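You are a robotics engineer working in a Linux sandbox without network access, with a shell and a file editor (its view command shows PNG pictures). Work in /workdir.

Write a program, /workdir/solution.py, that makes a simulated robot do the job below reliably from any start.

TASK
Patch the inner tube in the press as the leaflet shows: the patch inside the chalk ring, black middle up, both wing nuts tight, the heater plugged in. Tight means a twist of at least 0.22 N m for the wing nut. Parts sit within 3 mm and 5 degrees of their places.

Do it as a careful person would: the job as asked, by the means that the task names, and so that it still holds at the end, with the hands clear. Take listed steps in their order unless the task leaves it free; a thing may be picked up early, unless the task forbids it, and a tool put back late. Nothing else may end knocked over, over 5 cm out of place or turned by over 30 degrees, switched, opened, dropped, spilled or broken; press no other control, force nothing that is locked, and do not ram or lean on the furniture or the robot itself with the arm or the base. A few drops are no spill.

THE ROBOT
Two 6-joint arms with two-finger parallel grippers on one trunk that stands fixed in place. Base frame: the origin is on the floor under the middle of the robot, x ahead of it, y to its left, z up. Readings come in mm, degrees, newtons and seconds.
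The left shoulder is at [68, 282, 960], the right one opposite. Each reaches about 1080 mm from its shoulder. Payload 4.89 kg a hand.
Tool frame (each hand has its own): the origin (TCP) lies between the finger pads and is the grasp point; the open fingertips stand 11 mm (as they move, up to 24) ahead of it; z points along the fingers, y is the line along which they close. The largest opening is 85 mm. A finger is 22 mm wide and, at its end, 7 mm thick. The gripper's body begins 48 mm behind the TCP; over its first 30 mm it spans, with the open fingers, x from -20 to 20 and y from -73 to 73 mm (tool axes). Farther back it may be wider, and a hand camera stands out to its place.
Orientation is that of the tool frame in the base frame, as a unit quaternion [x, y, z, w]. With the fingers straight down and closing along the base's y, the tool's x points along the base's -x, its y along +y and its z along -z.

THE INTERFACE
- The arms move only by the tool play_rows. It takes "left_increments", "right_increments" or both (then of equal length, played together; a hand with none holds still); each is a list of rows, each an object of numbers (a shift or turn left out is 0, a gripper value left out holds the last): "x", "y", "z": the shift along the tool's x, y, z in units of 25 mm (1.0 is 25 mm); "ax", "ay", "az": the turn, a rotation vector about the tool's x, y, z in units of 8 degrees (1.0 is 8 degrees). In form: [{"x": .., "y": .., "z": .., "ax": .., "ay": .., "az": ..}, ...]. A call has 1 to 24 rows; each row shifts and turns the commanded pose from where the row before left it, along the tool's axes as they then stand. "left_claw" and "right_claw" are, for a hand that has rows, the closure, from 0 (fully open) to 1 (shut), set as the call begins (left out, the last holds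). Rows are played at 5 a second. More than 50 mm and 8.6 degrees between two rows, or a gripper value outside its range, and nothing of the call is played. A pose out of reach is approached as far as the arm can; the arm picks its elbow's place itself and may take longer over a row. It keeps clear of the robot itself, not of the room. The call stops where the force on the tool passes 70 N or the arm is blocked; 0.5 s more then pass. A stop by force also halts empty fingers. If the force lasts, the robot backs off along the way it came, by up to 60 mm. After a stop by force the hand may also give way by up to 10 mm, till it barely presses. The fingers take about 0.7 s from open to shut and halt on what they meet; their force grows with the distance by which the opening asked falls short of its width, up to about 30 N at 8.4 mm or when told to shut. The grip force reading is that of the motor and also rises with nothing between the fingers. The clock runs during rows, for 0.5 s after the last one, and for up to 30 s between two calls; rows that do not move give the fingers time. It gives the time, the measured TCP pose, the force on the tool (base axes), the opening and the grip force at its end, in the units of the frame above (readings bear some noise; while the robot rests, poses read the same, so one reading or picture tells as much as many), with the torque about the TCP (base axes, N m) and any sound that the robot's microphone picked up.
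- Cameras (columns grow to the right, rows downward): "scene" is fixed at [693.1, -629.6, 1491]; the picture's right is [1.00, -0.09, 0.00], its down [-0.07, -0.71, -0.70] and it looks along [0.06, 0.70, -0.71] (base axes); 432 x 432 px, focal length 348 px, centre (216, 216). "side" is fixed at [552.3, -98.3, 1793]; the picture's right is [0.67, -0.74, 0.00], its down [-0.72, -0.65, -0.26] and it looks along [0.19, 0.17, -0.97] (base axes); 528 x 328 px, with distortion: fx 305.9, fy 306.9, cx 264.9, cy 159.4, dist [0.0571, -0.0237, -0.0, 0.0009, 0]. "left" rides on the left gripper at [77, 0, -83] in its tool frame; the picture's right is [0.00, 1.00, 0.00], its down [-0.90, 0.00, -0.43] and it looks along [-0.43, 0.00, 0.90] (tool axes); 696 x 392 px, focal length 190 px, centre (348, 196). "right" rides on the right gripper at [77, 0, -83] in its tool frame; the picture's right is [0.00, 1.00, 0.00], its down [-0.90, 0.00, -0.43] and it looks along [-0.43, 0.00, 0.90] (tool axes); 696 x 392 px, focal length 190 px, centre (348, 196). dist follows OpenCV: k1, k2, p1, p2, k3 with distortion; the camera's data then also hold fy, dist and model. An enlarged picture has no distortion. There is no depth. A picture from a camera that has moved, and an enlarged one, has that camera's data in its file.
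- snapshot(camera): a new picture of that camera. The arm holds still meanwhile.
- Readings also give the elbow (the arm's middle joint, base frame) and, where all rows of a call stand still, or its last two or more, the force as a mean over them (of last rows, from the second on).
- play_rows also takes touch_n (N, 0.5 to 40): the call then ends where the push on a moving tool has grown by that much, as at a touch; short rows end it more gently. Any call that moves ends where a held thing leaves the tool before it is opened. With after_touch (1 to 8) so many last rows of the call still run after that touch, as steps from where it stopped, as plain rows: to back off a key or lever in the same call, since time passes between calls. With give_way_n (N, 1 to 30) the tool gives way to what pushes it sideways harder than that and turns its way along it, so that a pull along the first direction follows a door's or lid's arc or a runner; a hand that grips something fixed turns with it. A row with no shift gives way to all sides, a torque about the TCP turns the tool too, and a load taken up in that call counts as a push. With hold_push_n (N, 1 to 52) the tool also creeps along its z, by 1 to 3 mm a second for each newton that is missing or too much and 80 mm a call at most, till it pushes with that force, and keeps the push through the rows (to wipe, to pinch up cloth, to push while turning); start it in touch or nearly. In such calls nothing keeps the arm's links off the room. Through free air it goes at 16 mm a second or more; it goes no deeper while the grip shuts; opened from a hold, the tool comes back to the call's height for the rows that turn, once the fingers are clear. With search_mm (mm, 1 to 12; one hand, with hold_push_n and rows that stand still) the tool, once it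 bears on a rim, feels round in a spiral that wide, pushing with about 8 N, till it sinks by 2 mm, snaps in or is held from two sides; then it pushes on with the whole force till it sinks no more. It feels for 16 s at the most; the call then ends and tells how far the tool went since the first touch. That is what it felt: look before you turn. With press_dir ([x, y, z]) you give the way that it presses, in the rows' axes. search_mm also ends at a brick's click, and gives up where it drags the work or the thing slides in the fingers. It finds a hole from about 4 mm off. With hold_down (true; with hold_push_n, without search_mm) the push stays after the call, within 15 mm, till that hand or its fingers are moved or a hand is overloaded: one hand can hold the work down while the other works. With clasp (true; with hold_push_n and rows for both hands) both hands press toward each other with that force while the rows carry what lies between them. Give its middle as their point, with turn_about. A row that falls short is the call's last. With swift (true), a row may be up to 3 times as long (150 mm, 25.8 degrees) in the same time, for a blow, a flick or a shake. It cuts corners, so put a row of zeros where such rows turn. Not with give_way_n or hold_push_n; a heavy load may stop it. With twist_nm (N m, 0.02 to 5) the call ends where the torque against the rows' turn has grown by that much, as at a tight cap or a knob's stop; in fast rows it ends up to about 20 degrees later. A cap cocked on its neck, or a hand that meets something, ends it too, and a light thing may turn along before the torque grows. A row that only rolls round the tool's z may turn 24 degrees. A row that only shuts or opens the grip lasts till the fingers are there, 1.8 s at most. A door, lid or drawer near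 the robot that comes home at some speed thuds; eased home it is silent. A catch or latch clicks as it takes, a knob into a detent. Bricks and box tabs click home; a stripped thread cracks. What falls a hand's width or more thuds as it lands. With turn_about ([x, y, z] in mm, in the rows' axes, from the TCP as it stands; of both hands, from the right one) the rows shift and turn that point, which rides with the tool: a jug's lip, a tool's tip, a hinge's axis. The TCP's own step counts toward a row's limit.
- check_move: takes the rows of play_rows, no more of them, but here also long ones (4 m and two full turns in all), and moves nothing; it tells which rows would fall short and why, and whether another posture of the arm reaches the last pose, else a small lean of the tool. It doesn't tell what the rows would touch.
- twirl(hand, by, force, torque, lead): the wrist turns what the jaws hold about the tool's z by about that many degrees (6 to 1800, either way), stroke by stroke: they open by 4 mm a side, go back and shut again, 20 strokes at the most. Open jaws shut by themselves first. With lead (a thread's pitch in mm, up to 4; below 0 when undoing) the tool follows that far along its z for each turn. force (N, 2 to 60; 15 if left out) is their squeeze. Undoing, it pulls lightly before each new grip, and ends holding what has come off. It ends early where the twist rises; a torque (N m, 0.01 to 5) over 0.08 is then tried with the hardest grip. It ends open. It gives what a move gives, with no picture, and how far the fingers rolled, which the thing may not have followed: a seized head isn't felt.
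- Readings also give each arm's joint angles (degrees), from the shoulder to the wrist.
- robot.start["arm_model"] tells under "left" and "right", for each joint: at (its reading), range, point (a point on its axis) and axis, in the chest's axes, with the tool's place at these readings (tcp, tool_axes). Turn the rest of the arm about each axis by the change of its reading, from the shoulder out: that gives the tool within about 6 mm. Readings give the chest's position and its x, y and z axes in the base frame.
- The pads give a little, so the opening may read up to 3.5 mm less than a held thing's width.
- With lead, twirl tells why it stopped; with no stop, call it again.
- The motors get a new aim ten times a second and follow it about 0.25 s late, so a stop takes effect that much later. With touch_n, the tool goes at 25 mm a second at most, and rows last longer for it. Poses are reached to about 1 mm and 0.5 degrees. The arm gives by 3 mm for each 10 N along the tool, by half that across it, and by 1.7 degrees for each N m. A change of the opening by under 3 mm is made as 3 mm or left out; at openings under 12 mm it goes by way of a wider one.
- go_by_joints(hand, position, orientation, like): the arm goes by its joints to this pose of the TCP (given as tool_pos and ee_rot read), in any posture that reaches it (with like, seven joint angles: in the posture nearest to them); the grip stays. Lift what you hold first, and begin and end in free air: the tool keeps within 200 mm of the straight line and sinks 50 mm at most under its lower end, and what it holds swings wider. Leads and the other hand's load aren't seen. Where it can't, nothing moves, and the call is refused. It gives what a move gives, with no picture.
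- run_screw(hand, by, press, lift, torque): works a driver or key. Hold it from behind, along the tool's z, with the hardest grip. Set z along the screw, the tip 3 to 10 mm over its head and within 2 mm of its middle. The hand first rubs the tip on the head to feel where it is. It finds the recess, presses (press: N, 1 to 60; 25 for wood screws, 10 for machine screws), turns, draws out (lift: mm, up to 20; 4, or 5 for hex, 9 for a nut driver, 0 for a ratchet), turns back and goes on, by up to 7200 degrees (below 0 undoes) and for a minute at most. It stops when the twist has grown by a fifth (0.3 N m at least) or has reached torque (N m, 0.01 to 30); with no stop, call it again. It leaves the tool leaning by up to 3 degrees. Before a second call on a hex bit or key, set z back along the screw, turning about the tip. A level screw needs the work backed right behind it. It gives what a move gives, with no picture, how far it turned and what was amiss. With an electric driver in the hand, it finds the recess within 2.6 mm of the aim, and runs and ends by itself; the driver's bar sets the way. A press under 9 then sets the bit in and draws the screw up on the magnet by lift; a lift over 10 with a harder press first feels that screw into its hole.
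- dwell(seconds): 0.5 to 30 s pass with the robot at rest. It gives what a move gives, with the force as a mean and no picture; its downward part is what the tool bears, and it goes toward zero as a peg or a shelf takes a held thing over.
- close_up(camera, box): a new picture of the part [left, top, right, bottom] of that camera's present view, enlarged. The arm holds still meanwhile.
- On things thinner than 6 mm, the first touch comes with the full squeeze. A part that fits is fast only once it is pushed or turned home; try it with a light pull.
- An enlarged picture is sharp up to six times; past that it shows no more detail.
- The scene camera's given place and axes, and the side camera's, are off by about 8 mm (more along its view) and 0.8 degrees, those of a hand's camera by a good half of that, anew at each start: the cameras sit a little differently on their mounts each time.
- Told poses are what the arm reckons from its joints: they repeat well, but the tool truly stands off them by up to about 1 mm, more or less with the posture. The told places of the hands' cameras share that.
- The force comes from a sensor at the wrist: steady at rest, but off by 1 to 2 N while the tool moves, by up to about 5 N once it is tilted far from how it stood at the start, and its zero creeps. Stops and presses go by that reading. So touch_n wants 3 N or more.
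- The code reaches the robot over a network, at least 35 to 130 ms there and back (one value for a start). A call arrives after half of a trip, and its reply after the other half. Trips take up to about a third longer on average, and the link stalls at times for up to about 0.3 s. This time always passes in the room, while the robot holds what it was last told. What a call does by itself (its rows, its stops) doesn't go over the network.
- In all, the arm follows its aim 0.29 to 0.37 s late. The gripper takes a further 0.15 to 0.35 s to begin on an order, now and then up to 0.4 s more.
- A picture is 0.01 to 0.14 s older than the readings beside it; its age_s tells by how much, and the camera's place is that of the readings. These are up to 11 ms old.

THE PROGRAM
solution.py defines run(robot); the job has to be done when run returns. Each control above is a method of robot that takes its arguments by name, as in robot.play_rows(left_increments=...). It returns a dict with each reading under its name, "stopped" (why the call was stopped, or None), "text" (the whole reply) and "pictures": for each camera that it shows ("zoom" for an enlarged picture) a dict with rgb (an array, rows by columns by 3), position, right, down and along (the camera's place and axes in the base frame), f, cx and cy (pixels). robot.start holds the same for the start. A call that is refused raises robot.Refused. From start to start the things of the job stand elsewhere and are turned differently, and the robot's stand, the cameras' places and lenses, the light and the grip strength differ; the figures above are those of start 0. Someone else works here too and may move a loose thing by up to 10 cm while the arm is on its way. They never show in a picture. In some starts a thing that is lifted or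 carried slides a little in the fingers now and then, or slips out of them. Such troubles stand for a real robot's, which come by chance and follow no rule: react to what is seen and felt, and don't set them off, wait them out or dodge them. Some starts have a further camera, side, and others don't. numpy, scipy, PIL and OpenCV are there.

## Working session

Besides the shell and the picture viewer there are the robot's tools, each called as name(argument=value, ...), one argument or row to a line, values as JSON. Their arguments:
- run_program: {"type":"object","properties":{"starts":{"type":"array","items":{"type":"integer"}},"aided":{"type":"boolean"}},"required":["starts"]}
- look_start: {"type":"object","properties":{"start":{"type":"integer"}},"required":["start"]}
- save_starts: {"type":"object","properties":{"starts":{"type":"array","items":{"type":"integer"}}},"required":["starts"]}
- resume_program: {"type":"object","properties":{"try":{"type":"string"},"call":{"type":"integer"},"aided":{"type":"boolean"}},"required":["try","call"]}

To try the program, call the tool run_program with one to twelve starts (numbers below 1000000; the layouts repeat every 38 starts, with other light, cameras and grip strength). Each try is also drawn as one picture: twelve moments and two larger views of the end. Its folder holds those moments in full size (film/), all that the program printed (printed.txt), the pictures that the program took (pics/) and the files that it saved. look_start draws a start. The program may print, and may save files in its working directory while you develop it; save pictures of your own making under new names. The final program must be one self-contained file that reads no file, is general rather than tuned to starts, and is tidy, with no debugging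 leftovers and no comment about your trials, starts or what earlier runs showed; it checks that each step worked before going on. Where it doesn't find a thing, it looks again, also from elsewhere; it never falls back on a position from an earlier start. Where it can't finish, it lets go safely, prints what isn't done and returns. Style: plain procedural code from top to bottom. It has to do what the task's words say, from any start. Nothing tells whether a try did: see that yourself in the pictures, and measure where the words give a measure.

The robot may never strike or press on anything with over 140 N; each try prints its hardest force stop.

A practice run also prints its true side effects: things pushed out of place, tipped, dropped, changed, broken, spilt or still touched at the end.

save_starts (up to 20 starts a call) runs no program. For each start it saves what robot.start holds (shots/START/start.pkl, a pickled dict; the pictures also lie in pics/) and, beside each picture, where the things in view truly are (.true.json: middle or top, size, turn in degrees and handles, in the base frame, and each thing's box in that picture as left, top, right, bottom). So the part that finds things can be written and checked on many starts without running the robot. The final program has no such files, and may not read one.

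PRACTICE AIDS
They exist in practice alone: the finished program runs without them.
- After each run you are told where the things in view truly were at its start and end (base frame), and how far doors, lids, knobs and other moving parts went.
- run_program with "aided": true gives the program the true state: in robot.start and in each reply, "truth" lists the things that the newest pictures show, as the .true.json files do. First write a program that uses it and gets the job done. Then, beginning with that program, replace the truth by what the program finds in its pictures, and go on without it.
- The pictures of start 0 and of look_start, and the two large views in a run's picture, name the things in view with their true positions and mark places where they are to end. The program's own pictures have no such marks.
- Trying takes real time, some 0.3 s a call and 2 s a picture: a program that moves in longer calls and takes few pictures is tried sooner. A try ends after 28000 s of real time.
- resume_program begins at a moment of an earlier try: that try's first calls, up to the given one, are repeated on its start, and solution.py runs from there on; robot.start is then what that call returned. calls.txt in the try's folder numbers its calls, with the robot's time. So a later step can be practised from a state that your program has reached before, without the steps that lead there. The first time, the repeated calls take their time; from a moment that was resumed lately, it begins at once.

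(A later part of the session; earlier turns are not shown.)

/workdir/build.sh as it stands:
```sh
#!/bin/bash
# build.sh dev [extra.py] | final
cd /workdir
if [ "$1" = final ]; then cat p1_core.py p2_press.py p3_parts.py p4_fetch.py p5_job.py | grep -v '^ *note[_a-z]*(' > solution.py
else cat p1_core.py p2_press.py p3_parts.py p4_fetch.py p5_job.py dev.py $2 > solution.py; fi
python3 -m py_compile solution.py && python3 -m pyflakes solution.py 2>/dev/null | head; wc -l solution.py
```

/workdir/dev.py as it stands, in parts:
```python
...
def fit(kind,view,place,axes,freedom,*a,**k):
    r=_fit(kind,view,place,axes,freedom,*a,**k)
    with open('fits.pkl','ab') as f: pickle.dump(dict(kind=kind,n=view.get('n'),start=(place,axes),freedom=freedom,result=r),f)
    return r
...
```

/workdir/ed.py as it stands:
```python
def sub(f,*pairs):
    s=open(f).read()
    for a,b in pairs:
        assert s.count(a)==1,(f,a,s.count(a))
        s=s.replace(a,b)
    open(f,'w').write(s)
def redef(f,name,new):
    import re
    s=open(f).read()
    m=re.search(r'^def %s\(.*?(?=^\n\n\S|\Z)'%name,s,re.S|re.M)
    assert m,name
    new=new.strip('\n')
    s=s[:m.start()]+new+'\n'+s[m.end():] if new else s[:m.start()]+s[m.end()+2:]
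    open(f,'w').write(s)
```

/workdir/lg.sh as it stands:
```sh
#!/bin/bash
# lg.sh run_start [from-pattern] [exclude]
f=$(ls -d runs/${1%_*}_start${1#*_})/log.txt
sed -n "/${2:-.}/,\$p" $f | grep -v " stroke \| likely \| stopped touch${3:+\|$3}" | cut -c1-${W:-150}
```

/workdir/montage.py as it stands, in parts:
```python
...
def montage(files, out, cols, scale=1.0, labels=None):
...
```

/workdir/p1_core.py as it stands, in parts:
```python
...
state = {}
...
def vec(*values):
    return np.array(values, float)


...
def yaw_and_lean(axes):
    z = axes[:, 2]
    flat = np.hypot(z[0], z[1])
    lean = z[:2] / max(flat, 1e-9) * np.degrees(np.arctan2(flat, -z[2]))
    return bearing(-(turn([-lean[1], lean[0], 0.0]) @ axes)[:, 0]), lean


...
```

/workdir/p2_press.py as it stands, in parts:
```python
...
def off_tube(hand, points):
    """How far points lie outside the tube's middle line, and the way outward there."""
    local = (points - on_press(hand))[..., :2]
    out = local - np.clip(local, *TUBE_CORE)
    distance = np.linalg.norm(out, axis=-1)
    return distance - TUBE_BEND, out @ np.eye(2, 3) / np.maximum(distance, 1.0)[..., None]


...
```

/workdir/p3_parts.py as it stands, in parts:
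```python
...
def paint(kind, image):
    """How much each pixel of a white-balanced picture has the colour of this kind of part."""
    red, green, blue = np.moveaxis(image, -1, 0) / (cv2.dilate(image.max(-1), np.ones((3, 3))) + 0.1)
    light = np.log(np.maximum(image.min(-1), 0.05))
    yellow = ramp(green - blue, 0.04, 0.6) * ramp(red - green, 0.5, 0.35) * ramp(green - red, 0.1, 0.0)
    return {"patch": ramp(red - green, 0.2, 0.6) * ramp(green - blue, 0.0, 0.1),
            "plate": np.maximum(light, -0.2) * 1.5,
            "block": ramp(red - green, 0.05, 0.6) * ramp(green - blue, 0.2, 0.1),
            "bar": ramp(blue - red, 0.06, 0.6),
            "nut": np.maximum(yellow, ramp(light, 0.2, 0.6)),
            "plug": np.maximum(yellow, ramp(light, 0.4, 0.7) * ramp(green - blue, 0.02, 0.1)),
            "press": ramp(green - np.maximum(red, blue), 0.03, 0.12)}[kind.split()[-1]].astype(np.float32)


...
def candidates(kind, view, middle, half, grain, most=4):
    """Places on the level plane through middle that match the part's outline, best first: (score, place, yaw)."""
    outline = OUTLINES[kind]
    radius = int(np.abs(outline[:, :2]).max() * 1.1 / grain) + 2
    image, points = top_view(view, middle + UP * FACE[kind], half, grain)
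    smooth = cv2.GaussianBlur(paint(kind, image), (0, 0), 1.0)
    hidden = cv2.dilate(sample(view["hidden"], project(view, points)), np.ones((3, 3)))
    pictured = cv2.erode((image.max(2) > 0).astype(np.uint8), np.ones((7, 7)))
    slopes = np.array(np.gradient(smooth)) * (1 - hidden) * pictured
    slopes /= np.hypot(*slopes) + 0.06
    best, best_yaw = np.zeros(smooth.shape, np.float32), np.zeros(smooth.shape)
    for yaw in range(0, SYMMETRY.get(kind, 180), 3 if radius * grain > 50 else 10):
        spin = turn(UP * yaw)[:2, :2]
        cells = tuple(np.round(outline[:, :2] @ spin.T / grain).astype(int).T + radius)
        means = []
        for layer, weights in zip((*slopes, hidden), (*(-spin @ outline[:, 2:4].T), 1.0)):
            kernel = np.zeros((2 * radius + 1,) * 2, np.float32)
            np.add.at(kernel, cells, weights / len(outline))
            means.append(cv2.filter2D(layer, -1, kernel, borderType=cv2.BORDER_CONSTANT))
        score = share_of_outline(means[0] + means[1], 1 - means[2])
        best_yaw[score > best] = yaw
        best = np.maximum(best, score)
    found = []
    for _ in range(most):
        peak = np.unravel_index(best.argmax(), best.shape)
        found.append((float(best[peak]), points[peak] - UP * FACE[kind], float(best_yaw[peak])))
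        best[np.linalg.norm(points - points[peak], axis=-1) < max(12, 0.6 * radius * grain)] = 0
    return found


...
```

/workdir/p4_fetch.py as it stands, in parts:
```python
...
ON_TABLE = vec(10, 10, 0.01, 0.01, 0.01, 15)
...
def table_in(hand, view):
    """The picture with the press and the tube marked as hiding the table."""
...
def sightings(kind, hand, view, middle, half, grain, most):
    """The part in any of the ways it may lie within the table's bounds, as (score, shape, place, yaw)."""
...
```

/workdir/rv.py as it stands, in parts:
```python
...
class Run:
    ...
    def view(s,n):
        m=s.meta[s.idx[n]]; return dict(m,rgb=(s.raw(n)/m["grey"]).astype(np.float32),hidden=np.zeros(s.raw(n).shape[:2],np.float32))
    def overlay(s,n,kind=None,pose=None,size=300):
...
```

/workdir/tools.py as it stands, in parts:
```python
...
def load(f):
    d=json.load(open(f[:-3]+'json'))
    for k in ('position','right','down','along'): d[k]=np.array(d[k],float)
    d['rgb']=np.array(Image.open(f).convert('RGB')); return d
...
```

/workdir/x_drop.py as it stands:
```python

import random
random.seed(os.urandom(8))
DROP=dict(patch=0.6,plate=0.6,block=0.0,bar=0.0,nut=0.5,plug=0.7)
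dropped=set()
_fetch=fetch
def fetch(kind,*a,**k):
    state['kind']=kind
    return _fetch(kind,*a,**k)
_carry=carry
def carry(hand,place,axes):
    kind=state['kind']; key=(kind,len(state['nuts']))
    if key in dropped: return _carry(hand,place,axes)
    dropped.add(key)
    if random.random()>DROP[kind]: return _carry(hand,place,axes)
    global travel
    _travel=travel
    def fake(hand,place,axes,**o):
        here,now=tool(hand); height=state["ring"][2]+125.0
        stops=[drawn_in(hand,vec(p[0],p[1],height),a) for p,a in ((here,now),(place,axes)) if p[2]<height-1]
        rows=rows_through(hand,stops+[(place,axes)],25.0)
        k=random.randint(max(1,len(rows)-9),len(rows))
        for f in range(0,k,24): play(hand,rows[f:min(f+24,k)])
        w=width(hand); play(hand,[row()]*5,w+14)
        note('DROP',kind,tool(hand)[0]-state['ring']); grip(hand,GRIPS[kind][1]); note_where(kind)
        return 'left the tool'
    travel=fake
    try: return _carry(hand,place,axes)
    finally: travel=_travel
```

```bash
cd /workdir && W=170 ./lg.sh 036_8 "STEP plate" | head -14; echo; W=230 ./lg.sh 036_19 "STEP wing" | grep "tighten\|stack\|pull"; grep -h "placed" runs/036*/log.txt | awk '{print $4,$5,$6}' | sort | awk '{a[$1]=a[$1]" "$2$3} END{for(k in a)print k,a[k]}'; grep -H "left the tool" runs/036*/log.txt | cut -c1-60
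```

```text
88 #54 STEP plate
91 #56 inspect right ((0.89 plate [723.8 -37.1 739.9] 12.56) (0.20 plate [744.1 80.0 739.9] -7.10))
91 #56 grasp plate ((0.38 0 0 68.00 0) (0.38 15 0 68.00 0) (0.43 345 0 68.00 0))
93 #58 hover plate 0.00 [723.8 -37.1 739.9] [0.00 0.00 0.00] 0.00
96 #60 inspect right ((0.80 plate [661.3 -50.0 739.9] 9.56) (0.22 plate [742.2 78.8 739.9] -1.20))
96 #60 grasp plate ((0.37 15 0 68.00 0) (0.39 0 0 68.00 0) (0.42 30 0 68.00 0))
98 #62 hover plate 0.73 [661.8 -50.5 739.9] [0.54 -0.53 -0.00] 13.01
106 #67 reached [-0.03 0.10 -0.06] [-0.00 0.00 0.00] [0.70 0.00 -0.10]
108 #68 gripped plate 53.60 [23.5] [-0.03 0.10 0.04] [0.60 0.20 -0.10]
117 #75   truth plate [0.03 0.25 0.09] yaw -26.00 tilt 0
120 #77 lowered plate [0.11 0.25 -0.30] -1.48 [0.90 0.30 0.90]
124 #80 placed plate (0.31 0.30) [-0.36 -0.86 0.00]
124 #81   stack  patch(0,0,1) t0 plate(0,0,7) t0
131 #85 inspect right ((0.28 plate [885.7 -128.3 739.9] -0.45) (0.28 plate [791.6 -2.64 739.9] 0.14))

251 #171   stack  patch(0,0,1) t0 plate(0,0,7) t0 block(1,0,33) t0 bar(0,1,42) t0
294 #200 pull 0.00 [-0.20 -0.20 -5.0]
386 #242   stack  patch(0,0,1) t0 plate(0,0,7) t0 block(1,0,33) t0 bar(0,1,42) t0 nut(54,0,57) t0
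430 #271 pull 0.00 [-3.0 -1.70 -5.2]
517 #309   stack  patch(0,0,1) t0 plate(0,0,7) t0 block(1,0,33) t0 bar(0,1,42) t0 nut(54,0,57) t0 nut(-54,0,57) t0
531 #319 tighten -1 2100.05 25.00 -0.02 16.80 [-0.40 -0.60 0.60] (1 0 2 2 0)
552 #334 tighten 1 2100.37 45.00 -0.01 16.80 [-0.90 -0.20 0.40] (-3 1 1 1 3 2 1 1 2)
576 #353 tighten -1 2125.05 45.00 -0.03 16.80 [-0.70 -0.30 0.60] (2 1 1 1 2 0 2 2 1)
602 #372 tighten 1 2145.37 45.00 -0.02 16.80 [-1.30 -0.40 -2.80] (1 0 3 1 2 1 3 3 2)
629 #388 tighten -1 2170.05 45.00 -0.01 16.80 [-0.40 -0.20 0.90] (3 -2 1 2 0 0 1 1 1)
659 #410 tighten 1 2190.37 55.00 -0.02 16.80 [-0.80 -0.40 0.20] (1 2 2 2 2 12 9 5 8 15 13 10 7)
698 #437 tighten -1 2215.05 33.50 -0.02 16.80 [-0.30 -0.10 0.90] (10 11 9 16 24 24 !30 18 !30 20 29 !39 28 !32 24 !42 22 !33 24 !37 31)
712 #446 tighten 1 2245.37 6.50 -0.01 16.80 [-0.70 -0.10 0.50] (24 !34 30)
744 #470 tighten -1 2248.55 23.00 -0.01 16.80 [-1.50 -0.70 1.50] (9 10 9 14 !40 27 !46 23 !37 27 !50 26 !49 40)
747 #473   stack  patch(0,0,1) t0 plate(0,0,7) t0 block(1,0,33) t0 bar(0,1,42) t0 nut(54,0,57) t0 nut(-54,0,57) t0
820 #523   stack  patch(0,0,1) t0 plate(0,0,7) t0 block(1,0,33) t0 bar(0,1,42) t0 nut(54,0,57) t0 nut(-54,0,57) t0 plug(1,0,69) t1
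nut  (0.000.31)
block  (0.610.61) (0.640.64) (0.680.67) (0.690.69) (0.700.70) (0.720.72) (0.740.74) (0.750.75) (0.770.77) (0.800.80) (0.820.81)
patch  (0.000.00) (0.000.00) (0.000.00) (1.001.00) (1.001.00) (1.001.00) (1.001.00) (1.001.00) (1.001.00) (1.001.00) (1.001.00) (1.001.00) (1.001.00) (1.001.00) (1.001.00)
plate  (0.310.30) (0.320.30) (0.330.15) (0.500.50) (0.730.73) (0.740.74) (0.760.77) (0.840.84) (0.840.84) (0.860.86) (0.950.95) (0.960.96) (0.980.98) (0.980.98)
bar  (0.750.75) (0.760.76) (0.770.77) (0.790.79) (0.790.79) (0.790.79) (0.800.80) (0.800.80) (0.800.81) (0.820.82) (0.840.84)
runs/036_start13/log.txt:109 #67 stopped stopped in row 1 (r
runs/036_start19/log.txt:246 #166 stopped stopped in row 5 (
runs/036_start5/log.txt:73 #44 stopped stopped in row 3 (rig
runs/036_start9/log.txt:102 #66 stopped stopped in row 3 (ri
```

```bash
cd /workdir && grep -H "placed plate" runs/036*/log.txt runs/035*/log.txt | sed 's/runs.//;s/.log.txt//' | awk '{print $1,$2,$5,$6,$7,$8}' | sort -k3 | head -9; python3 - <<'E'
from rv import *
import re
ims=[];lab=[]
rows=[]
for f in glob.glob('runs/036*/log.txt')+glob.glob('runs/035*/log.txt'):
    for l in open(f):
        m=re.search(r'#(\d+) placed plate \((\S+)',l)
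        if m: rows.append((float(m[2]),f.split('/')[1],int(m[1])))
for q,t,n in sorted(rows)[:8]:
    ims.append(Run(t).overlay(n,size=260)); lab.append('%s %d %.2f'%(t,n,q))
montage(ims,'m1.png',4,1.0,lab)
E
```

```text
036_start8:124 #80 (0.31 0.30) [-0.36 -0.86
036_start13:115 #71 (0.32 0.30) [-3.8 0.26
036_start9:108 #70 (0.33 0.15) [-4.5 0.27
036_start9:137 #93 (0.50 0.50) [0.00 -0.24
035_start12:117 #76 (0.65 0.65) [-0.46 0.26
035_start16:260 #153 (0.65 0.65) [-0.55 -0.23
035_start23:114 #74 (0.73 0.72) [0.15 0.20
036_start13:143 #91 (0.73 0.73) [-0.09 -0.34
036_start14:125 #75 (0.74 0.74) [-0.88 -0.14
```

View /workdir/m1.png

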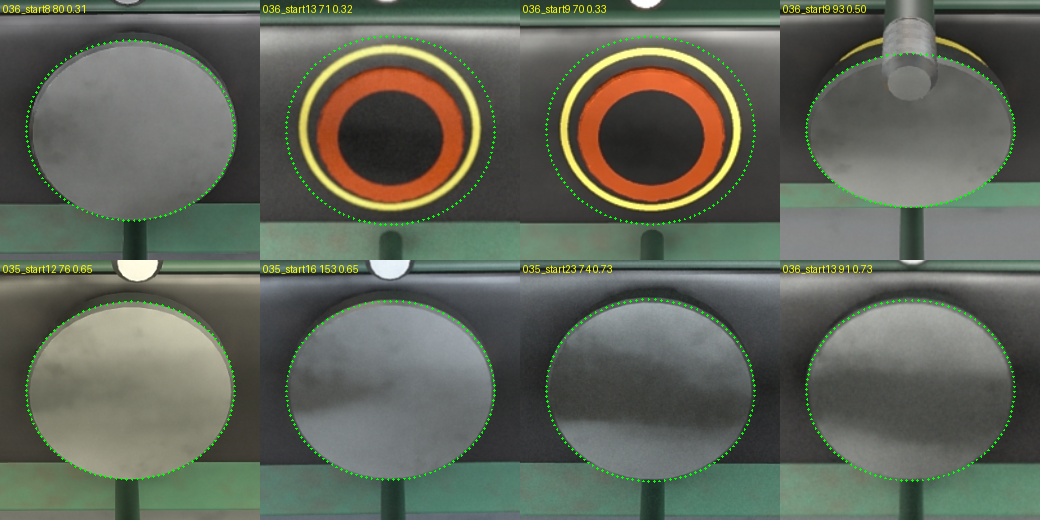

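```bash
cd /workdir && cat > t_plate.py <<'E'
from rv import *
import re,rv
rows=[]
for f in sorted(glob.glob('runs/03[4-9]*/log.txt')+glob.glob('runs/04*/log.txt')):
    for l in open(f):
        m=re.search(r'#(\d+) (placed|hover) plate \(?(\S+)',l)
        if m: rows.append((m[2],float(m[3]),f.split('/')[1],int(m[1])))
_paint=rv.paint
for what in('placed','hover'):
    print(what)
    for w,q,t,n in sorted(r for r in rows if r[0]==what)[:12]:
        R=Run(t); v=R.view(n); F=[f for f in R.fits if f['n']==n]; f=F[0]
        out=[]
        for lo in(-0.2,-0.5,-0.9):
            rv.paint=lambda k,im:(np.maximum(np.log(np.maximum(im.min(-1),0.05)),lo)*1.5).astype(np.float32)
            r=rv.fit('plate',v,*f['start'],f['freedom']); out.append('%.2f %s'%(r[0],(r[1]-f['start'][0])[:2].round(1)))
        print(t,n,q,' | '.join(out))
E
python3 t_plate.py
```

```text
placed
036_start8 80 0.31 0.31 [-0.4 -0.9] | 0.96 [-0.4 -0.2] | 0.98 [-0.5 -0.1]
036_start13 71 0.32 0.32 [-3.8  0.3] | 0.26 [-1.5  0.4] | 0.23 [-1.5 -0.2]
036_start9 70 0.33 0.33 [-4.5  0.3] | 0.31 [-3.4  0.2] | 0.23 [-1.6  0.3]
036_start9 93 0.5 0.50 [ 0.  -0.2] | 0.77 [ 0.  -0.2] | 0.93 [-0.  -0.2]
034_start20 78 0.61 0.61 [0.4 0.3] | 0.96 [0.1 0.6] | 1.00 [0.1 0.6]
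034_start10 77 0.65 0.65 [ 0.3 -0.1] | 0.96 [0.2 0. ] | 1.00 [0.2 0. ]
035_start12 76 0.65 0.65 [-0.5  0.3] | 0.97 [-0.5  0.3] | 1.00 [-0.5  0.2]
035_start16 153 0.65 0.65 [-0.6 -0.2] | 0.90 [-0.9 -0.1] | 1.00 [-1.  -0.1]
035_start23 74 0.73 0.73 [0.2 0.2] | 0.81 [0.  0.1] | 1.00 [-0.4  0.1]
036_start13 91 0.73 0.73 [-0.1 -0.3] | 0.88 [-0.4 -0.4] | 1.00 [-0.6 -0.4]
036_start14 75 0.74 0.74 [-0.9 -0.1] | 0.93 [-0.9  0.2] | 1.00 [-0.9  0.3]
034_start18 129 0.76 0.76 [-0.4  0. ] | 1.00 [-0.9  0.1] | 1.00 [-0.9 -0. ]
hover
036_start2 61 0.0 0.00 [0. 0.] | 0.00 [0. 0.] | 0.00 [0. 0.]
036_start8 58 0.0 0.00 [0. 0.] | 0.00 [0. 0.] | 0.00 [0. 0.]
034_start18 80 0.24 0.17 [-1.2  0.9] | 0.49 [-2.1  1.1] | 0.54 [-1.7  1.1]
035_start18 74 0.26 0.18 [-1.5 -0.6] | 0.48 [-1.6  1.1] | 0.54 [-1.1  1. ]
034_start18 96 0.45 0.33 [-0.6  1.6] | 0.63 [-1.3  1.5] | 0.67 [-1.2  1.5]
036_start9 59 0.52 0.52 [-0.9 -0.4] | 0.83 [-1.  -0.3] | 0.86 [-0.9 -0.3]
036_start9 75 0.58 0.58 [-0.6 -0.4] | 0.83 [-0.7 -0.3] | 0.83 [-0.7 -0.4]
034_start16 129 0.59 0.50 [-0.7 -0.5] | 0.64 [-0.8 -0.4] | 0.67 [-0.7 -0.4]
035_start16 132 0.6 0.50 [-0.2 -0.3] | 0.60 [-0.9 -0.5] | 0.66 [-0.8 -0.4]
034_start16 119 0.63 0.52 [-0.1 -0.1] | 0.60 [-0.7 -0.4] | 0.65 [-0.7 -0.4]
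035_start16 119 0.63 0.52 [-0.3 -0.3] | 0.58 [-1.  -0.7] | 0.65 [-1.  -0.8]
036_start2 65 0.65 0.65 [-0.2 -0.9] | 0.97 [-0.7 -0.7] | 0.99 [-0.7 -0.7]
```

```bash
cd /workdir && cat t_all.py; nproc
```

```text
from rv import *
import sys
N={'patch':'rubber patch','plate':'mould plate','block':'heater block','bar':'clamp bar','nut':'wing nut','plug':'heater plug'}
res={}
for d in sum([sorted(glob.glob('runs/%s_*'%a)) for a in sys.argv[1:]],[]):
    R=Run(d[5:])
    if not os.path.exists(d+'/state_end.pkl'): continue
    st=pickle.load(open(d+'/state_end.pkl','rb'))
    if len(st['press'])<2: continue
    for m in R.meta:
        if not(905<m['tool'][0][2]<915 and m['n']>26 and m['truth']): continue
        h=m['hand']; ring=st['press'][h][0]
        placed=lambda k:any(N[k] in t['name'] and np.linalg.norm((t['centre']-ring)[:2])<70 for t in m['truth'])
        state.update(st,done=['block'] if placed('block') else [],nuts=st['nuts'] if placed('nut') else [])
        v=table_in(h,R.view(m['n'])); near=vec(*m['tool'][0][:2],740)
        for kind in N:
            T=[np.array(t['centre']) for t in m['truth'] if N[kind] in t['name']]
            for score,shape,place,yaw in sightings(kind,h,v,near,160,1.5 if kind in SEATS else 1.0,2):
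                q,f,A=max((fit(shape,v,place,turn(UP*(yaw+a)),ON_TABLE) for a in ((0,90) if kind=='plug' else (0,))),key=lambda f:f[0])
                e=min([np.linalg.norm((t-f)[:2]) for t in T]+[999])
                res.setdefault(shape,[]).append(((score+q)/2,e,np.linalg.norm((f-near)[:2]),d[5:].replace('start',''),m['n'],f[2]-740))
for k,r in res.items():
    t=sorted(x for x in r if x[1]<8 and x[2]<100 and (k!='patch' or x[5]>10)); f=sorted((x for x in r if x[1]>40),reverse=True)
    print(k,'true',' '.join('%.2f(%s:%d)'%(x[0],x[3],x[4]) for x in t[:4]),'median %.2f'%np.median([x[0] for x in t]),'\n    false',' '.join('%.2f(%s:%d)'%(x[0],x[3],x[4]) for x in f[:5]))
2
```

```bash
cd /workdir && sed -e 's/for kind in N:/for kind in os.environ.get("K",",".join(N)).split(","):/' -i t_all.py && (K=plate timeout 500 python3 t_all.py 035 036 > /tmp/a.txt 2>&1 &) ; sleep 3; sed -i 's/np.maximum(light, -0.2) \* 1.5/np.maximum(light, -0.9) * 1.5/' p3_parts.py; K=plate timeout 500 python3 t_all.py 035 036; sleep 5; cat /tmp/a.txt
```

```text
plate true 0.39(035_16:106) 0.43(035_3:107) 0.47(035_3:78) 0.53(035_16:56) median 0.91 
    false 0.39(035_4:51) 0.38(036_13:35) 0.36(035_4:67) 0.36(035_18:35) 0.36(035_18:47)
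plate true 0.40(035_16:106) 0.45(035_3:107) 0.46(035_3:78) 0.50(035_16:56) median 0.87 
    false 0.34(035_37:35) 0.33(036_5:399) 0.32(035_37:399) 0.32(035_17:78) 0.32(036_19:477)
```

```bash
cd /workdir && python3 - <<'E'
from ed import *
sub('p3_parts.py',("cv2.GaussianBlur(paint(kind, image), (0, 0), 1.0)","cv2.GaussianBlur(np.maximum(paint(kind, image), -0.3), (0, 0), 1.0)"))
E
K=plate timeout 550 python3 t_all.py 034 035 036
```

```text
plate true 0.36(034_1:59) 0.37(034_1:95) 0.38(034_1:109) 0.38(034_1:73) median 0.73 
    false 0.34(035_37:35) 0.33(036_5:399) 0.33(034_0:384) 0.32(035_37:399) 0.32(035_23:477)
```

```bash
cd /workdir && cat > t_plate2.py <<'E'
from rv import *
import rv
_p=rv.paint
for t in ('034_1','034_3','034_16','034_18','035_3','035_16','035_18'):
    R=Run(t); st=pickle.load(open(R.d+'/state_end.pkl','rb')); out=[];seen=0
    for m in R.meta:
        if not(905<m['tool'][0][2]<915 and m['n']>26 and m['truth']): continue
        T=[np.array(x['centre']) for x in m['truth'] if 'mould plate' in x['name']]
        h=m['hand']; state.update(st,done=[],nuts=[]); near=vec(*m['tool'][0][:2],740)
        if not T or np.linalg.norm((T[0]-near)[:2])>60 or T[0][2]>750 or abs(off_tube(h,T[0])[0])>30: continue
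        v=table_in(h,R.view(m['n'])); r=[]
        for lc,lf in((-.2,-.2),(-.2,-.9),(-.9,-.9)):
            rv.paint=lambda k,im:(np.maximum(np.log(np.maximum(im.min(-1),0.05)),lc)*1.5).astype(np.float32)
            S=rv.sightings('plate',h,v,near,160,1.5,3)
            rv.paint=lambda k,im:(np.maximum(np.log(np.maximum(im.min(-1),0.05)),lf)*1.5).astype(np.float32)
            F=[(s[0],)+rv.fit('plate',v,s[2],np.eye(3),ON_TABLE) for s in S]
            b=max(F,key=lambda f:f[0]+f[1]); r.append('%.2f(%.1f)'%((b[0]+b[1])/2,np.linalg.norm((b[2]-T[0])[:2])))
        print(t,m['n'],'yaw %.0f'%yaw_and_lean(m['tool'][1])[0],'off %.0f'%off_tube(h,T[0])[0],' '.join(r)); seen+=1
        if seen>=4: break
E
python3 t_plate2.py
```

```text
034_1 59 yaw -0 off -3 0.36(0.2) 0.36(0.2) 0.36(0.2)
034_1 61 yaw 137 off -3 0.38(1.4) 0.46(1.0) 0.46(1.0)
034_1 73 yaw -0 off -3 0.38(0.2) 0.38(0.3) 0.38(0.3)
034_1 75 yaw 137 off -3 0.35(1.4) 0.42(0.9) 0.42(0.9)
034_3 78 yaw 0 off -8 0.49(0.6) 0.49(0.7) 0.49(0.7)
034_3 80 yaw 141 off -8 0.53(1.1) 0.56(0.8) 0.56(0.8)
034_3 89 yaw -0 off -6 0.24(166.6) 0.24(166.3) 0.24(166.3)
034_3 107 yaw -0 off -6 0.46(3.1) 0.46(3.4) 0.46(3.4)
034_16 56 yaw 0 off -5 0.49(1.0) 0.52(1.0) 0.52(1.0)
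034_16 58 yaw -151 off -5 0.52(1.1) 0.53(0.8) 0.53(0.8)
034_16 67 yaw -0 off -5 0.26(72.4) 0.25(52.2) 0.25(52.2)
034_16 81 yaw 0 off -5 0.53(1.2) 0.55(0.8) 0.55(0.8)
034_18 75 yaw 0 off 19 0.69(1.1) 0.70(1.1) 0.70(1.1)
034_18 77 yaw 126 off 19 0.63(0.8) 0.63(0.9) 0.63(0.9)
034_18 91 yaw 0 off 21 0.74(0.7) 0.74(0.7) 0.74(0.7)
034_18 93 yaw 126 off 21 0.70(0.8) 0.70(0.8) 0.70(0.8)
035_3 78 yaw 0 off -8 0.46(0.8) 0.47(0.9) 0.47(0.9)
035_3 80 yaw 141 off -8 0.53(0.8) 0.55(0.9) 0.55(0.9)
035_3 89 yaw 0 off -5 0.24(161.6) 0.24(161.9) 0.24(161.9)
035_3 107 yaw -0 off -5 0.45(3.6) 0.43(3.9) 0.43(3.9)
035_16 56 yaw -0 off -5 0.50(0.7) 0.52(0.7) 0.52(0.7)
035_16 58 yaw -150 off -5 0.53(1.1) 0.55(0.7) 0.55(0.7)
035_16 67 yaw -0 off -6 0.25(71.5) 0.25(73.7) 0.25(73.7)
035_16 81 yaw -0 off -6 0.54(1.5) 0.56(1.5) 0.56(1.5)
035_18 69 yaw -0 off 19 0.71(0.9) 0.72(0.9) 0.72(0.9)
035_18 71 yaw 126 off 19 0.63(0.8) 0.63(0.9) 0.63(0.9)
```

```bash
cd /workdir && ./build.sh dev
```

```text
1413 solution.py
```

run_program(
  starts=[21,22,24,26,27,29,31,32,33,34,36,8],
  aided=true,
)

```text
start 21: the program ran to its end; ended at 773 s after 430 calls; force stops 0; side effects: none; picture: runs/037_start21/film.png
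truly, at the start (base frame, mm): rubber patch middle [685.0, 132.0, 761.0], turned -73.0 degrees; round mould plate middle [735.0, 271.0, 744.0], turned -43.0 degrees; heater block middle [656.0, 404.0, 762.0], turned 24.0 degrees; clamp bar middle [793.0, -265.0, 745.0], turned 85.0 degrees; wing nut middle [707.0, -3.0, 750.0], turned -170.0 degrees; wing nut middle [691.0, -149.0, 750.0], turned -92.0 degrees; heater plug middle [999.0, -81.0, 749.0], turned 86.0 degrees; blue lead middle [729.0, 561.0, 743.0]; blue plug middle [826.0, 538.0, 746.0], turned -90.0 degrees; patch rest middle [685.0, 132.0, 750.0], turned -73.0 degrees; blue plug middle [826.0, 584.0, 746.0], turned -90.0 degrees; orange lead middle [729.0, 659.0, 743.0]
truly, at the end (base frame, mm): rubber patch middle [841.0, 36.0, 781.0], turned -112.0 degrees; round mould plate middle [841.0, 34.0, 787.0], turned -40.0 degrees; heater block middle [840.0, 35.0, 813.0], turned 90.0 degrees; clamp bar middle [841.0, 35.0, 822.0], turned 90.0 degrees; wing nut middle [786.0, 35.0, 837.0], turned 155.0 degrees; wing nut middle [894.0, 35.0, 837.0], turned -16.0 degrees; heater plug middle [840.0, 34.0, 848.0], turned 0.0 degrees; blue lead middle [729.0, 561.0, 743.0]

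start 22: the program ran to its end; ended at 731 s after 429 calls; force stops 0; side effects: none; picture: runs/037_start22/film.png
truly, at the start (base frame, mm): rubber patch middle [529.0, -54.0, 761.0], turned -111.0 degrees; round mould plate middle [658.0, 186.0, 744.0], turned -154.0 degrees; heater block middle [626.0, 61.0, 762.0], turned -178.0 degrees; clamp bar middle [589.0, -402.0, 745.0], turned -98.0 degrees; wing nut middle [568.0, -203.0, 750.0], turned 9.0 degrees; wing nut middle [562.0, -156.0, 750.0], turned 92.0 degrees; heater plug middle [836.0, -228.0, 749.0], turned 80.0 degrees; patch rest middle [529.0, -54.0, 750.0], turned -111.0 degrees; blue plug middle [676.0, 388.0, 746.0], turned -90.0 degrees
truly, at the end (base frame, mm): rubber patch middle [691.0, -115.0, 781.0], turned -139.0 degrees; round mould plate middle [690.0, -115.0, 787.0], turned 165.0 degrees; heater block middle [690.0, -115.0, 813.0], turned 90.0 degrees; clamp bar middle [689.0, -115.0, 822.0], turned -90.0 degrees; wing nut middle [744.0, -115.0, 837.0], turned -21.0 degrees; wing nut middle [636.0, -115.0, 837.0], turned -19.0 degrees; heater plug middle [690.0, -115.0, 848.0], turned -1.0 degrees; blue lead middle [579.0, 411.0, 743.0]; orange lead middle [579.0, 509.0, 743.0]; blue plug middle [676.0, 434.0, 746.0], turned -90.0 degrees; orange plug middle [676.0, 486.0, 746.0], turned -90.0 degrees; blue plug middle [676.0, 388.0, 746.0], turned -90.0 degrees; orange plug middle [676.0, 532.0, 746.0], turned -90.0 degrees; purple plug middle [676.0, 584.0, 746.0], turned -90.0 degrees

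start 24: the program ran to its end; ended at 803 s after 504 calls; force stops 0; side effects: none; picture: runs/037_start24/film.png
truly, at the start (base frame, mm): rubber patch middle [602.0, 184.0, 761.0], turned -115.0 degrees; round mould plate middle [691.0, -131.0, 744.0], turned 161.0 degrees; heater block middle [678.0, 373.0, 762.0], turned 164.0 degrees; clamp bar middle [633.0, -233.0, 745.0], turned -60.0 degrees; wing nut middle [571.0, 89.0, 750.0], turned -113.0 degrees; wing nut middle [539.0, -18.0, 750.0], turned -111.0 degrees; heater plug middle [862.0, -116.0, 749.0], turned 97.0 degrees; patch rest middle [602.0, 184.0, 750.0], turned -115.0 degrees; blue lead middle [629.0, 561.0, 743.0]; blue plug middle [726.0, 538.0, 746.0], turned -90.0 degrees; heater lead middle [943.0, -106.0, 744.0]; blue plug middle [726.0, 584.0, 746.0], turned -90.0 degrees
truly, at the end (base frame, mm): rubber patch middle [741.0, 35.0, 781.0], turned -139.0 degrees; round mould plate middle [741.0, 35.0, 787.0], turned 152.0 degrees; heater block middle [740.0, 35.0, 813.0], turned 89.0 degrees; clamp bar middle [740.0, 35.0, 822.0], turned -90.0 degrees; wing nut middle [686.0, 35.0, 837.0], turned 167.0 degrees; wing nut middle [794.0, 35.0, 837.0], turned 153.0 degrees; heater plug middle [740.0, 36.0, 848.0], turned 0.0 degrees; blue lead middle [629.0, 561.0, 743.0]; orange lead middle [629.0, 659.0, 743.0]; blue plug middle [726.0, 538.0, 746.0], turned -90.0 degrees; blue plug middle [726.0, 584.0, 746.0], turned -90.0 degrees; patch rest middle [601.0, 185.0, 750.0], turned -114.0 degrees

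start 26: the program ran to its end; ended at 603 s after 351 calls; force stops 0; side effects: none; picture: runs/037_start26/film.png
truly, at the start (base frame, mm): rubber patch middle [700.0, 17.0, 761.0], turned -61.0 degrees; round mould plate middle [664.0, -264.0, 744.0], turned -61.0 degrees; heater block middle [775.0, 228.0, 762.0], turned 47.0 degrees; clamp bar middle [727.0, -338.0, 745.0], turned -91.0 degrees; wing nut middle [667.0, -398.0, 750.0], turned 121.0 degrees; wing nut middle [641.0, -63.0, 750.0], turned -136.0 degrees; heater plug middle [915.0, -247.0, 749.0], turned 83.0 degrees; patch rest middle [700.0, 17.0, 750.0], turned -61.0 degrees; blue lead middle [679.0, 361.0, 743.0]; blue plug middle [776.0, 338.0, 746.0], turned -90.0 degrees
truly, at the end (base frame, mm): rubber patch middle [791.0, -165.0, 781.0], turned -12.0 degrees; round mould plate middle [790.0, -166.0, 787.0], turned -67.0 degrees; heater block middle [790.0, -164.0, 813.0], turned 90.0 degrees; clamp bar middle [773.0, -163.0, 855.0], turned 11.0 degrees; wing nut middle [667.0, -398.0, 750.0], turned 121.0 degrees; wing nut middle [641.0, -63.0, 750.0], turned -136.0 degrees; heater plug middle [915.0, -247.0, 749.0], turned 83.0 degrees; orange lead middle [679.0, 459.0, 743.0]; blue lead middle [679.0, 361.0, 743.0]; orange plug middle [776.0, 436.0, 746.0], turned -90.0 degrees; orange plug middle [776.0, 482.0, 746.0], turned -90.0 degrees
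Stopped because the bar was not found. Not done: bar, wing nuts, plug

start 27: the program ran to its end; ended at 688 s after 431 calls; force stops 0; side effects: none; picture: runs/037_start27/film.png
truly, at the start (base frame, mm): rubber patch middle [655.0, 101.0, 761.0], turned -65.0 degrees; round mould plate middle [613.0, -55.0, 744.0], turned -23.0 degrees; heater block middle [624.0, 322.0, 762.0], turned 37.0 degrees; clamp bar middle [685.0, -374.0, 745.0], turned -89.0 degrees; wing nut middle [612.0, -201.0, 750.0], turned -34.0 degrees; wing nut middle [669.0, -274.0, 750.0], turned 71.0 degrees; heater plug middle [885.0, -194.0, 749.0], turned 91.0 degrees; patch rest middle [655.0, 101.0, 750.0], turned -65.0 degrees; blue lead middle [629.0, 461.0, 743.0]
truly, at the end (base frame, mm): rubber patch middle [741.0, -66.0, 781.0], turned -96.0 degrees; round mould plate middle [742.0, -65.0, 787.0], turned -49.0 degrees; heater block middle [739.0, -66.0, 813.0], turned 90.0 degrees; clamp bar middle [740.0, -65.0, 822.0], turned -90.0 degrees; wing nut middle [794.0, -65.0, 837.0], turned -25.0 degrees; wing nut middle [686.0, -65.0, 837.0], turned -7.0 degrees; heater plug middle [739.0, -66.0, 848.0], turned 0.0 degrees; blue lead middle [629.0, 461.0, 743.0]; orange lead middle [629.0, 559.0, 743.0]; blue plug middle [726.0, 438.0, 746.0], turned -90.0 degrees; blue plug middle [726.0, 484.0, 746.0], turned -90.0 degrees; orange plug middle [726.0, 536.0, 746.0], turned -90.0 degrees; orange plug middle [726.0, 582.0, 746.0], turned -90.0 degrees

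start 29: the program ran to its end; ended at 734 s after 438 calls; force stops 0; side effects: none; picture: runs/037_start29/film.png
truly, at the start (base frame, mm): rubber patch middle [726.0, 66.0, 761.0], turned -95.0 degrees; round mould plate middle [791.0, 162.0, 744.0], turned -158.0 degrees; heater block middle [806.0, 289.0, 762.0], turned -10.0 degrees; clamp bar middle [896.0, -359.0, 745.0], turned -176.0 degrees; wing nut middle [689.0, -408.0, 750.0], turned -135.0 degrees; wing nut middle [722.0, -52.0, 750.0], turned 125.0 degrees; heater plug middle [980.0, -188.0, 749.0], turned 82.0 degrees; patch rest middle [726.0, 66.0, 750.0], turned -95.0 degrees; blue lead middle [729.0, 461.0, 743.0]
truly, at the end (base frame, mm): rubber patch middle [840.0, -65.0, 781.0], turned -125.0 degrees; round mould plate middle [841.0, -66.0, 787.0], turned -154.0 degrees; heater block middle [840.0, -66.0, 813.0], turned -90.0 degrees; clamp bar middle [839.0, -65.0, 822.0], turned -90.0 degrees; wing nut middle [786.0, -65.0, 837.0], turned 161.0 degrees; wing nut middle [894.0, -65.0, 837.0], turned 159.0 degrees; heater plug middle [840.0, -66.0, 848.0], turned 0.0 degrees; blue lead middle [729.0, 461.0, 743.0]; orange lead middle [729.0, 559.0, 743.0]

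start 31: the program ran to its end; ended at 726 s after 429 calls; force stops 0; side effects: none; picture: runs/037_start31/film.png
truly, at the start (base frame, mm): rubber patch middle [584.0, 62.0, 761.0], turned -105.0 degrees; round mould plate middle [600.0, -39.0, 744.0], turned 87.0 degrees; heater block middle [651.0, 274.0, 762.0], turned 161.0 degrees; clamp bar middle [618.0, -201.0, 745.0], turned -67.0 degrees; wing nut middle [651.0, -107.0, 750.0], turned 112.0 degrees; wing nut middle [647.0, -309.0, 750.0], turned -99.0 degrees; heater plug middle [903.0, -144.0, 749.0], turned 89.0 degrees; patch rest middle [584.0, 62.0, 750.0], turned -105.0 degrees
truly, at the end (base frame, mm): rubber patch middle [741.0, -16.0, 781.0], turned -143.0 degrees; round mould plate middle [741.0, -14.0, 787.0], turned 61.0 degrees; heater block middle [739.0, -15.0, 813.0], turned 90.0 degrees; clamp bar middle [739.0, -15.0, 822.0], turned -90.0 degrees; wing nut middle [686.0, -15.0, 837.0], turned -15.0 degrees; wing nut middle [794.0, -15.0, 837.0], turned 154.0 degrees; heater plug middle [739.0, -15.0, 848.0], turned 0.0 degrees; blue lead middle [629.0, 511.0, 743.0]; orange lead middle [629.0, 609.0, 743.0]; blue plug middle [726.0, 488.0, 746.0], turned -90.0 degrees; blue plug middle [726.0, 534.0, 746.0], turned -90.0 degrees; orange plug middle [726.0, 586.0, 746.0], turned -90.0 degrees

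start 32: the program ran to its end; ended at 770 s after 473 calls; force stops 0; side effects: none; picture: runs/037_start32/film.png
truly, at the start (base frame, mm): rubber patch middle [643.0, 69.0, 761.0], turned -97.0 degrees; round mould plate middle [643.0, -26.0, 744.0], turned 29.0 degrees; heater block middle [728.0, 244.0, 762.0], turned -104.0 degrees; clamp bar middle [680.0, -386.0, 745.0], turned -88.0 degrees; wing nut middle [665.0, -117.0, 750.0], turned 49.0 degrees; wing nut middle [698.0, -225.0, 750.0], turned -85.0 degrees; heater plug middle [909.0, -139.0, 749.0], turned 88.0 degrees; patch rest middle [643.0, 69.0, 750.0], turned -97.0 degrees; heater lead middle [982.0, -184.0, 744.0]
truly, at the end (base frame, mm): rubber patch middle [791.0, -65.0, 781.0], turned -127.0 degrees; round mould plate middle [791.0, -66.0, 787.0], turned 9.0 degrees; heater block middle [791.0, -65.0, 813.0], turned -90.0 degrees; clamp bar middle [790.0, -66.0, 822.0], turned -90.0 degrees; wing nut middle [844.0, -65.0, 837.0], turned -36.0 degrees; wing nut middle [736.0, -65.0, 837.0], turned 160.0 degrees; heater plug middle [791.0, -65.0, 849.0], turned 0.0 degrees; blue lead middle [679.0, 461.0, 743.0]; orange lead middle [679.0, 559.0, 743.0]; blue plug middle [776.0, 438.0, 746.0], turned -90.0 degrees; blue plug middle [776.0, 484.0, 746.0], turned -90.0 degrees

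start 33: the program ran to its end; ended at 704 s after 437 calls; force stops 0; side effects: none; picture: runs/037_start33/film.png
truly, at the start (base frame, mm): rubber patch middle [680.0, 95.0, 761.0], turned -110.0 degrees; round mould plate middle [666.0, 286.0, 744.0], turned -178.0 degrees; heater block middle [840.0, 343.0, 762.0], turned -1.0 degrees; clamp bar middle [740.0, -321.0, 745.0], turned 160.0 degrees; wing nut middle [685.0, -89.0, 750.0], turned -141.0 degrees; wing nut middle [728.0, -192.0, 750.0], turned 84.0 degrees; heater plug middle [940.0, -154.0, 749.0], turned 87.0 degrees; blue lead middle [729.0, 511.0, 743.0]; patch rest middle [680.0, 95.0, 750.0], turned -110.0 degrees; blue plug middle [826.0, 488.0, 746.0], turned -90.0 degrees; blue plug middle [826.0, 534.0, 746.0], turned -90.0 degrees
truly, at the end (base frame, mm): rubber patch middle [840.0, -16.0, 781.0], turned -138.0 degrees; round mould plate middle [842.0, -15.0, 787.0], turned -171.0 degrees; heater block middle [841.0, -16.0, 813.0], turned -90.0 degrees; clamp bar middle [840.0, -15.0, 822.0], turned 90.0 degrees; wing nut middle [894.0, -15.0, 837.0], turned 167.0 degrees; wing nut middle [786.0, -15.0, 837.0], turned -27.0 degrees; heater plug middle [841.0, -16.0, 848.0], turned 1.0 degrees; blue lead middle [729.0, 511.0, 743.0]; orange lead middle [729.0, 609.0, 743.0]

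start 34: the program ran to its end; ended at 733 s after 431 calls; force stops 0; side effects: none; picture: runs/037_start34/film.png
truly, at the start (base frame, mm): rubber patch middle [659.0, 66.0, 761.0], turned -71.0 degrees; round mould plate middle [706.0, 180.0, 744.0], turned 145.0 degrees; heater block middle [650.0, 275.0, 762.0], turned -86.0 degrees; clamp bar middle [573.0, -353.0, 745.0], turned -5.0 degrees; wing nut middle [599.0, -215.0, 750.0], turned -92.0 degrees; wing nut middle [670.0, -213.0, 750.0], turned 157.0 degrees; heater plug middle [869.0, -143.0, 749.0], turned 95.0 degrees; patch rest middle [659.0, 66.0, 750.0], turned -71.0 degrees; blue lead middle [629.0, 461.0, 743.0]; blue plug middle [726.0, 438.0, 746.0], turned -90.0 degrees
truly, at the end (base frame, mm): rubber patch middle [740.0, -65.0, 781.0], turned -102.0 degrees; round mould plate middle [741.0, -65.0, 787.0], turned 150.0 degrees; heater block middle [740.0, -65.0, 813.0], turned -90.0 degrees; clamp bar middle [740.0, -65.0, 822.0], turned 90.0 degrees; wing nut middle [794.0, -65.0, 837.0], turned 158.0 degrees; wing nut middle [686.0, -65.0, 837.0], turned 150.0 degrees; heater plug middle [740.0, -65.0, 848.0], turned 0.0 degrees; blue lead middle [629.0, 461.0, 743.0]; orange lead middle [629.0, 559.0, 743.0]; blue plug middle [726.0, 438.0, 746.0], turned -90.0 degrees; blue plug middle [726.0, 484.0, 746.0], turned -90.0 degrees; orange plug middle [726.0, 536.0, 746.0], turned -90.0 degrees; orange plug middle [726.0, 582.0, 746.0], turned -90.0 degrees

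start 36: the program ran to its end; ended at 722 s after 415 calls; force stops 0; side effects: none; picture: runs/037_start36/film.png
truly, at the start (base frame, mm): rubber patch middle [706.0, 171.0, 761.0], turned -88.0 degrees; round mould plate middle [794.0, 164.0, 744.0], turned -20.0 degrees; heater block middle [682.0, 385.0, 762.0], turned 173.0 degrees; clamp bar middle [842.0, -358.0, 745.0], turned -90.0 degrees; wing nut middle [761.0, -159.0, 750.0], turned -71.0 degrees; wing nut middle [686.0, -3.0, 750.0], turned -175.0 degrees; heater plug middle [946.0, -140.0, 749.0], turned 95.0 degrees; patch rest middle [706.0, 171.0, 750.0], turned -88.0 degrees; blue lead middle [729.0, 511.0, 743.0]
truly, at the end (base frame, mm): rubber patch middle [840.0, -15.0, 781.0], turned -120.0 degrees; round mould plate middle [841.0, -15.0, 787.0], turned -12.0 degrees; heater block middle [840.0, -15.0, 813.0], turned 90.0 degrees; clamp bar middle [839.0, -15.0, 822.0], turned -90.0 degrees; wing nut middle [894.0, -15.0, 837.0], turned -11.0 degrees; wing nut middle [786.0, -15.0, 837.0], turned 153.0 degrees; heater plug middle [840.0, -15.0, 848.0], turned 0.0 degrees; blue lead middle [729.0, 511.0, 743.0]; orange lead middle [729.0, 609.0, 743.0]

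start 8: the program ran to its end; ended at 767 s after 473 calls; force stops 0; side effects: none; picture: runs/037_start8/film.png
truly, at the start (base frame, mm): rubber patch middle [744.0, 82.0, 761.0], turned -102.0 degrees; round mould plate middle [724.0, -36.0, 744.0], turned 0.0 degrees; heater block middle [704.0, 225.0, 762.0], turned 29.0 degrees; clamp bar middle [777.0, -325.0, 745.0], turned 96.0 degrees; wing nut middle [915.0, -243.0, 750.0], turned -136.0 degrees; wing nut middle [772.0, -386.0, 750.0], turned -45.0 degrees; heater plug middle [989.0, -215.0, 749.0], turned 82.0 degrees; patch rest middle [744.0, 82.0, 750.0], turned -102.0 degrees
truly, at the end (base frame, mm): rubber patch middle [840.0, -66.0, 781.0], turned -132.0 degrees; round mould plate middle [841.0, -65.0, 787.0], turned -26.0 degrees; heater block middle [840.0, -66.0, 813.0], turned -90.0 degrees; clamp bar middle [840.0, -65.0, 822.0], turned 90.0 degrees; wing nut middle [786.0, -65.0, 837.0], turned 162.0 degrees; wing nut middle [894.0, -65.0, 837.0], turned -21.0 degrees; heater plug middle [840.0, -66.0, 848.0], turned 0.0 degrees; blue lead middle [729.0, 461.0, 743.0]; orange lead middle [729.0, 559.0, 743.0]
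```

```bash
cd /workdir && W=190 ./lg.sh 037_26 "STEP bar" | head -16; grep -H "left the tool" runs/037*/log.txt | cut -c1-190; W=150 ./lg.sh 037_26 "STEP patch" | head -14
```

```text
250 #163 STEP bar
260 #166 inspect right ((0.63 bar [726.0 -337.8 740.1] 177.31) (0.34 bar [773.6 -340.1 740.1] 177.07))
260 #166 grasp bar ((0.95 180 0 52.00 0) (1.31 180 0 45.00 0) (3.09 180 -15 52.00 0))
263 #168 hover bar 0.67 [726.5 -337.9 740.1] [0.49 -0.13 0.00] 0.27
270 #173 reached [0.89 0.84 0.38] [-0.00 -0.00 0.00] [-0.20 0.20 0.10]
272 #174 gripped bar 38.00 [38.5] [0.79 0.04 0.38] [0.90 -2.30 0.10]
273 #175 slid [-29.4 -5.9 0.00] [-5.5 -0.10 0.90] 38.00 [-11.7 -1.00 2.90]
275 #176 stopped stopped in row 3 (right hand): the held thing left the tool; the commanded pose is now the [726.1 -337.0 819.5] [-0.40 0.20 -0.20]
281 #180 placed bar (0.00 0.09) [0.00 0.00 0.00]
281 #181   stack  patch(1,0,1) t0 plate(0,-1,7) t0 block(0,0,33) t0
286 #183 inspect right ((0.62 bar [725.9 -337.7 740.1] 176.85) (0.32 bar [773.6 -340.5 740.1] 176.50))
286 #183 grasp bar ((0.97 180 0 52.00 0) (1.33 180 0 45.00 0) (3.12 180 -15 52.00 0))
288 #185 hover bar 0.67 [726.1 -338.0 740.1] [0.28 -0.34 0.00] 0.24
296 #190 reached [-0.13 0.25 -0.42] [-0.00 -0.00 0.00] [0.10 0.00 0.00]
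298 #191 gripped bar 38.00 [38.8] [-0.33 -0.15 -0.32] [-0.70 0.40 0.00]
300 #192 slid [-29.4 -5.9 0.00] [-3.9 -0.20 0.50] 38.00 [-10.8 -0.70 3.4]
runs/037_start24/log.txt:203 #126 stopped stopped in row 6 (right hand): the held thing left the tool; the commanded pose is now the [650.9 -187.2 820.2] [0.30 0.10 0.30]
runs/037_start26/log.txt:80 #45 stopped stopped in row 5 (right hand): the held thing left the tool; the commanded pose is now the [726.8 -39.5 904.5] [-0.40 0.50 -0.20]
runs/037_start26/log.txt:275 #176 stopped stopped in row 3 (right hand): the held thing left the tool; the commanded pose is now the [726.1 -337.0 819.5] [-0.40 0.20 -0.20]
runs/037_start26/log.txt:301 #193 stopped stopped in row 3 (right hand): the held thing left the tool; the commanded pose is now the [725.0 -337.8 818.6] [-0.70 0.20 -0.50]
runs/037_start26/log.txt:327 #210 stopped stopped in row 3 (right hand): the held thing left the tool; the commanded pose is now the [726.6 -339.7 818.2] [-0.30 0.10 -0.80]
runs/037_start26/log.txt:353 #227 stopped stopped in row 3 (right hand): the held thing left the tool; the commanded pose is now the [724.5 -339.6 818.4] [-0.30 -0.20 -0.60]
runs/037_start26/log.txt:378 #244 stopped stopped in row 3 (right hand): the held thing left the tool; the commanded pose is now the [725.4 -341.5 818.0] [-0.20 0.00 -0.30]
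runs/037_start32/log.txt:109 #69 stopped stopped in row 5 (right hand): the held thing left the tool; the commanded pose is now the [647.5 -29.0 905.4] [0.70 -0.50 0.30]
runs/037_start32/log.txt:239 #155 stopped stopped in row 3 (right hand): the held thing left the tool; the commanded pose is now the [664.0 -117.6 822.3] [0.60 0.30 0.00]
59 #32 STEP patch
66 #35 inspect right ((0.90 patch [699.8 16.7 760.1] -0.93) (0.35 patch [706.6 16.6 740.1] 10.96))
66 #35 grasp patch ((0.37 30 0 54.00 0) (0.39 15 0 54.00 0) (0.42 45 0 54.00 0))
69 #37 hover patch 1.00 [699.9 16.4 760.1] [0.13 -0.26 0.00] -4.42
76 #42 reached [-0.04 -0.53 0.55] [-0.00 0.00 0.00] [-0.20 -0.20 0.10]
77 #43 gripped patch 40.00 [7.3] [-0.04 -0.53 0.65] [-0.10 -0.10 0.50]
80 #45   SOUND heard: thud
80 #45 stopped stopped in row 5 (right hand): the held thing left the tool; the commanded pose is now the [726.8 -39.5 904.5] [-0.40 0.50 -0.20]
86 #49 placed patch (0.00 0.00) [0.00 0.00 0.00]
86 #50   stack  
88 #52 inspect right ((0.90 patch [721.6 -24.8 740.1] 12.28) (0.87 patch [715.7 -25.7 760.1] 18.76))
88 #52 grasp patch ((0.44 345 0 54.00 0) (0.49 330 0 54.00 0) (0.54 315 0 54.00 0))
91 #54 hover patch 1.00 [721.2 -24.6 740.1] [-0.33 0.24 -0.00] 1.99
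101 #61 reached [0.36 -0.30 3.7] [-0.00 0.00 0.00] [-0.30 -0.10 0.60]
```

```bash
cd /workdir && n=$(grep "placed bar" runs/037_start26/log.txt | head -1 | sed 's/.*#\([0-9]*\) .*/\1/'); h=$(grep "hover bar" runs/037_start26/log.txt | head -1 | sed 's/.*#\([0-9]*\) .*/\1/'); python3 rv.py raw 037_26 $h $n
```

```text
(no output)
```

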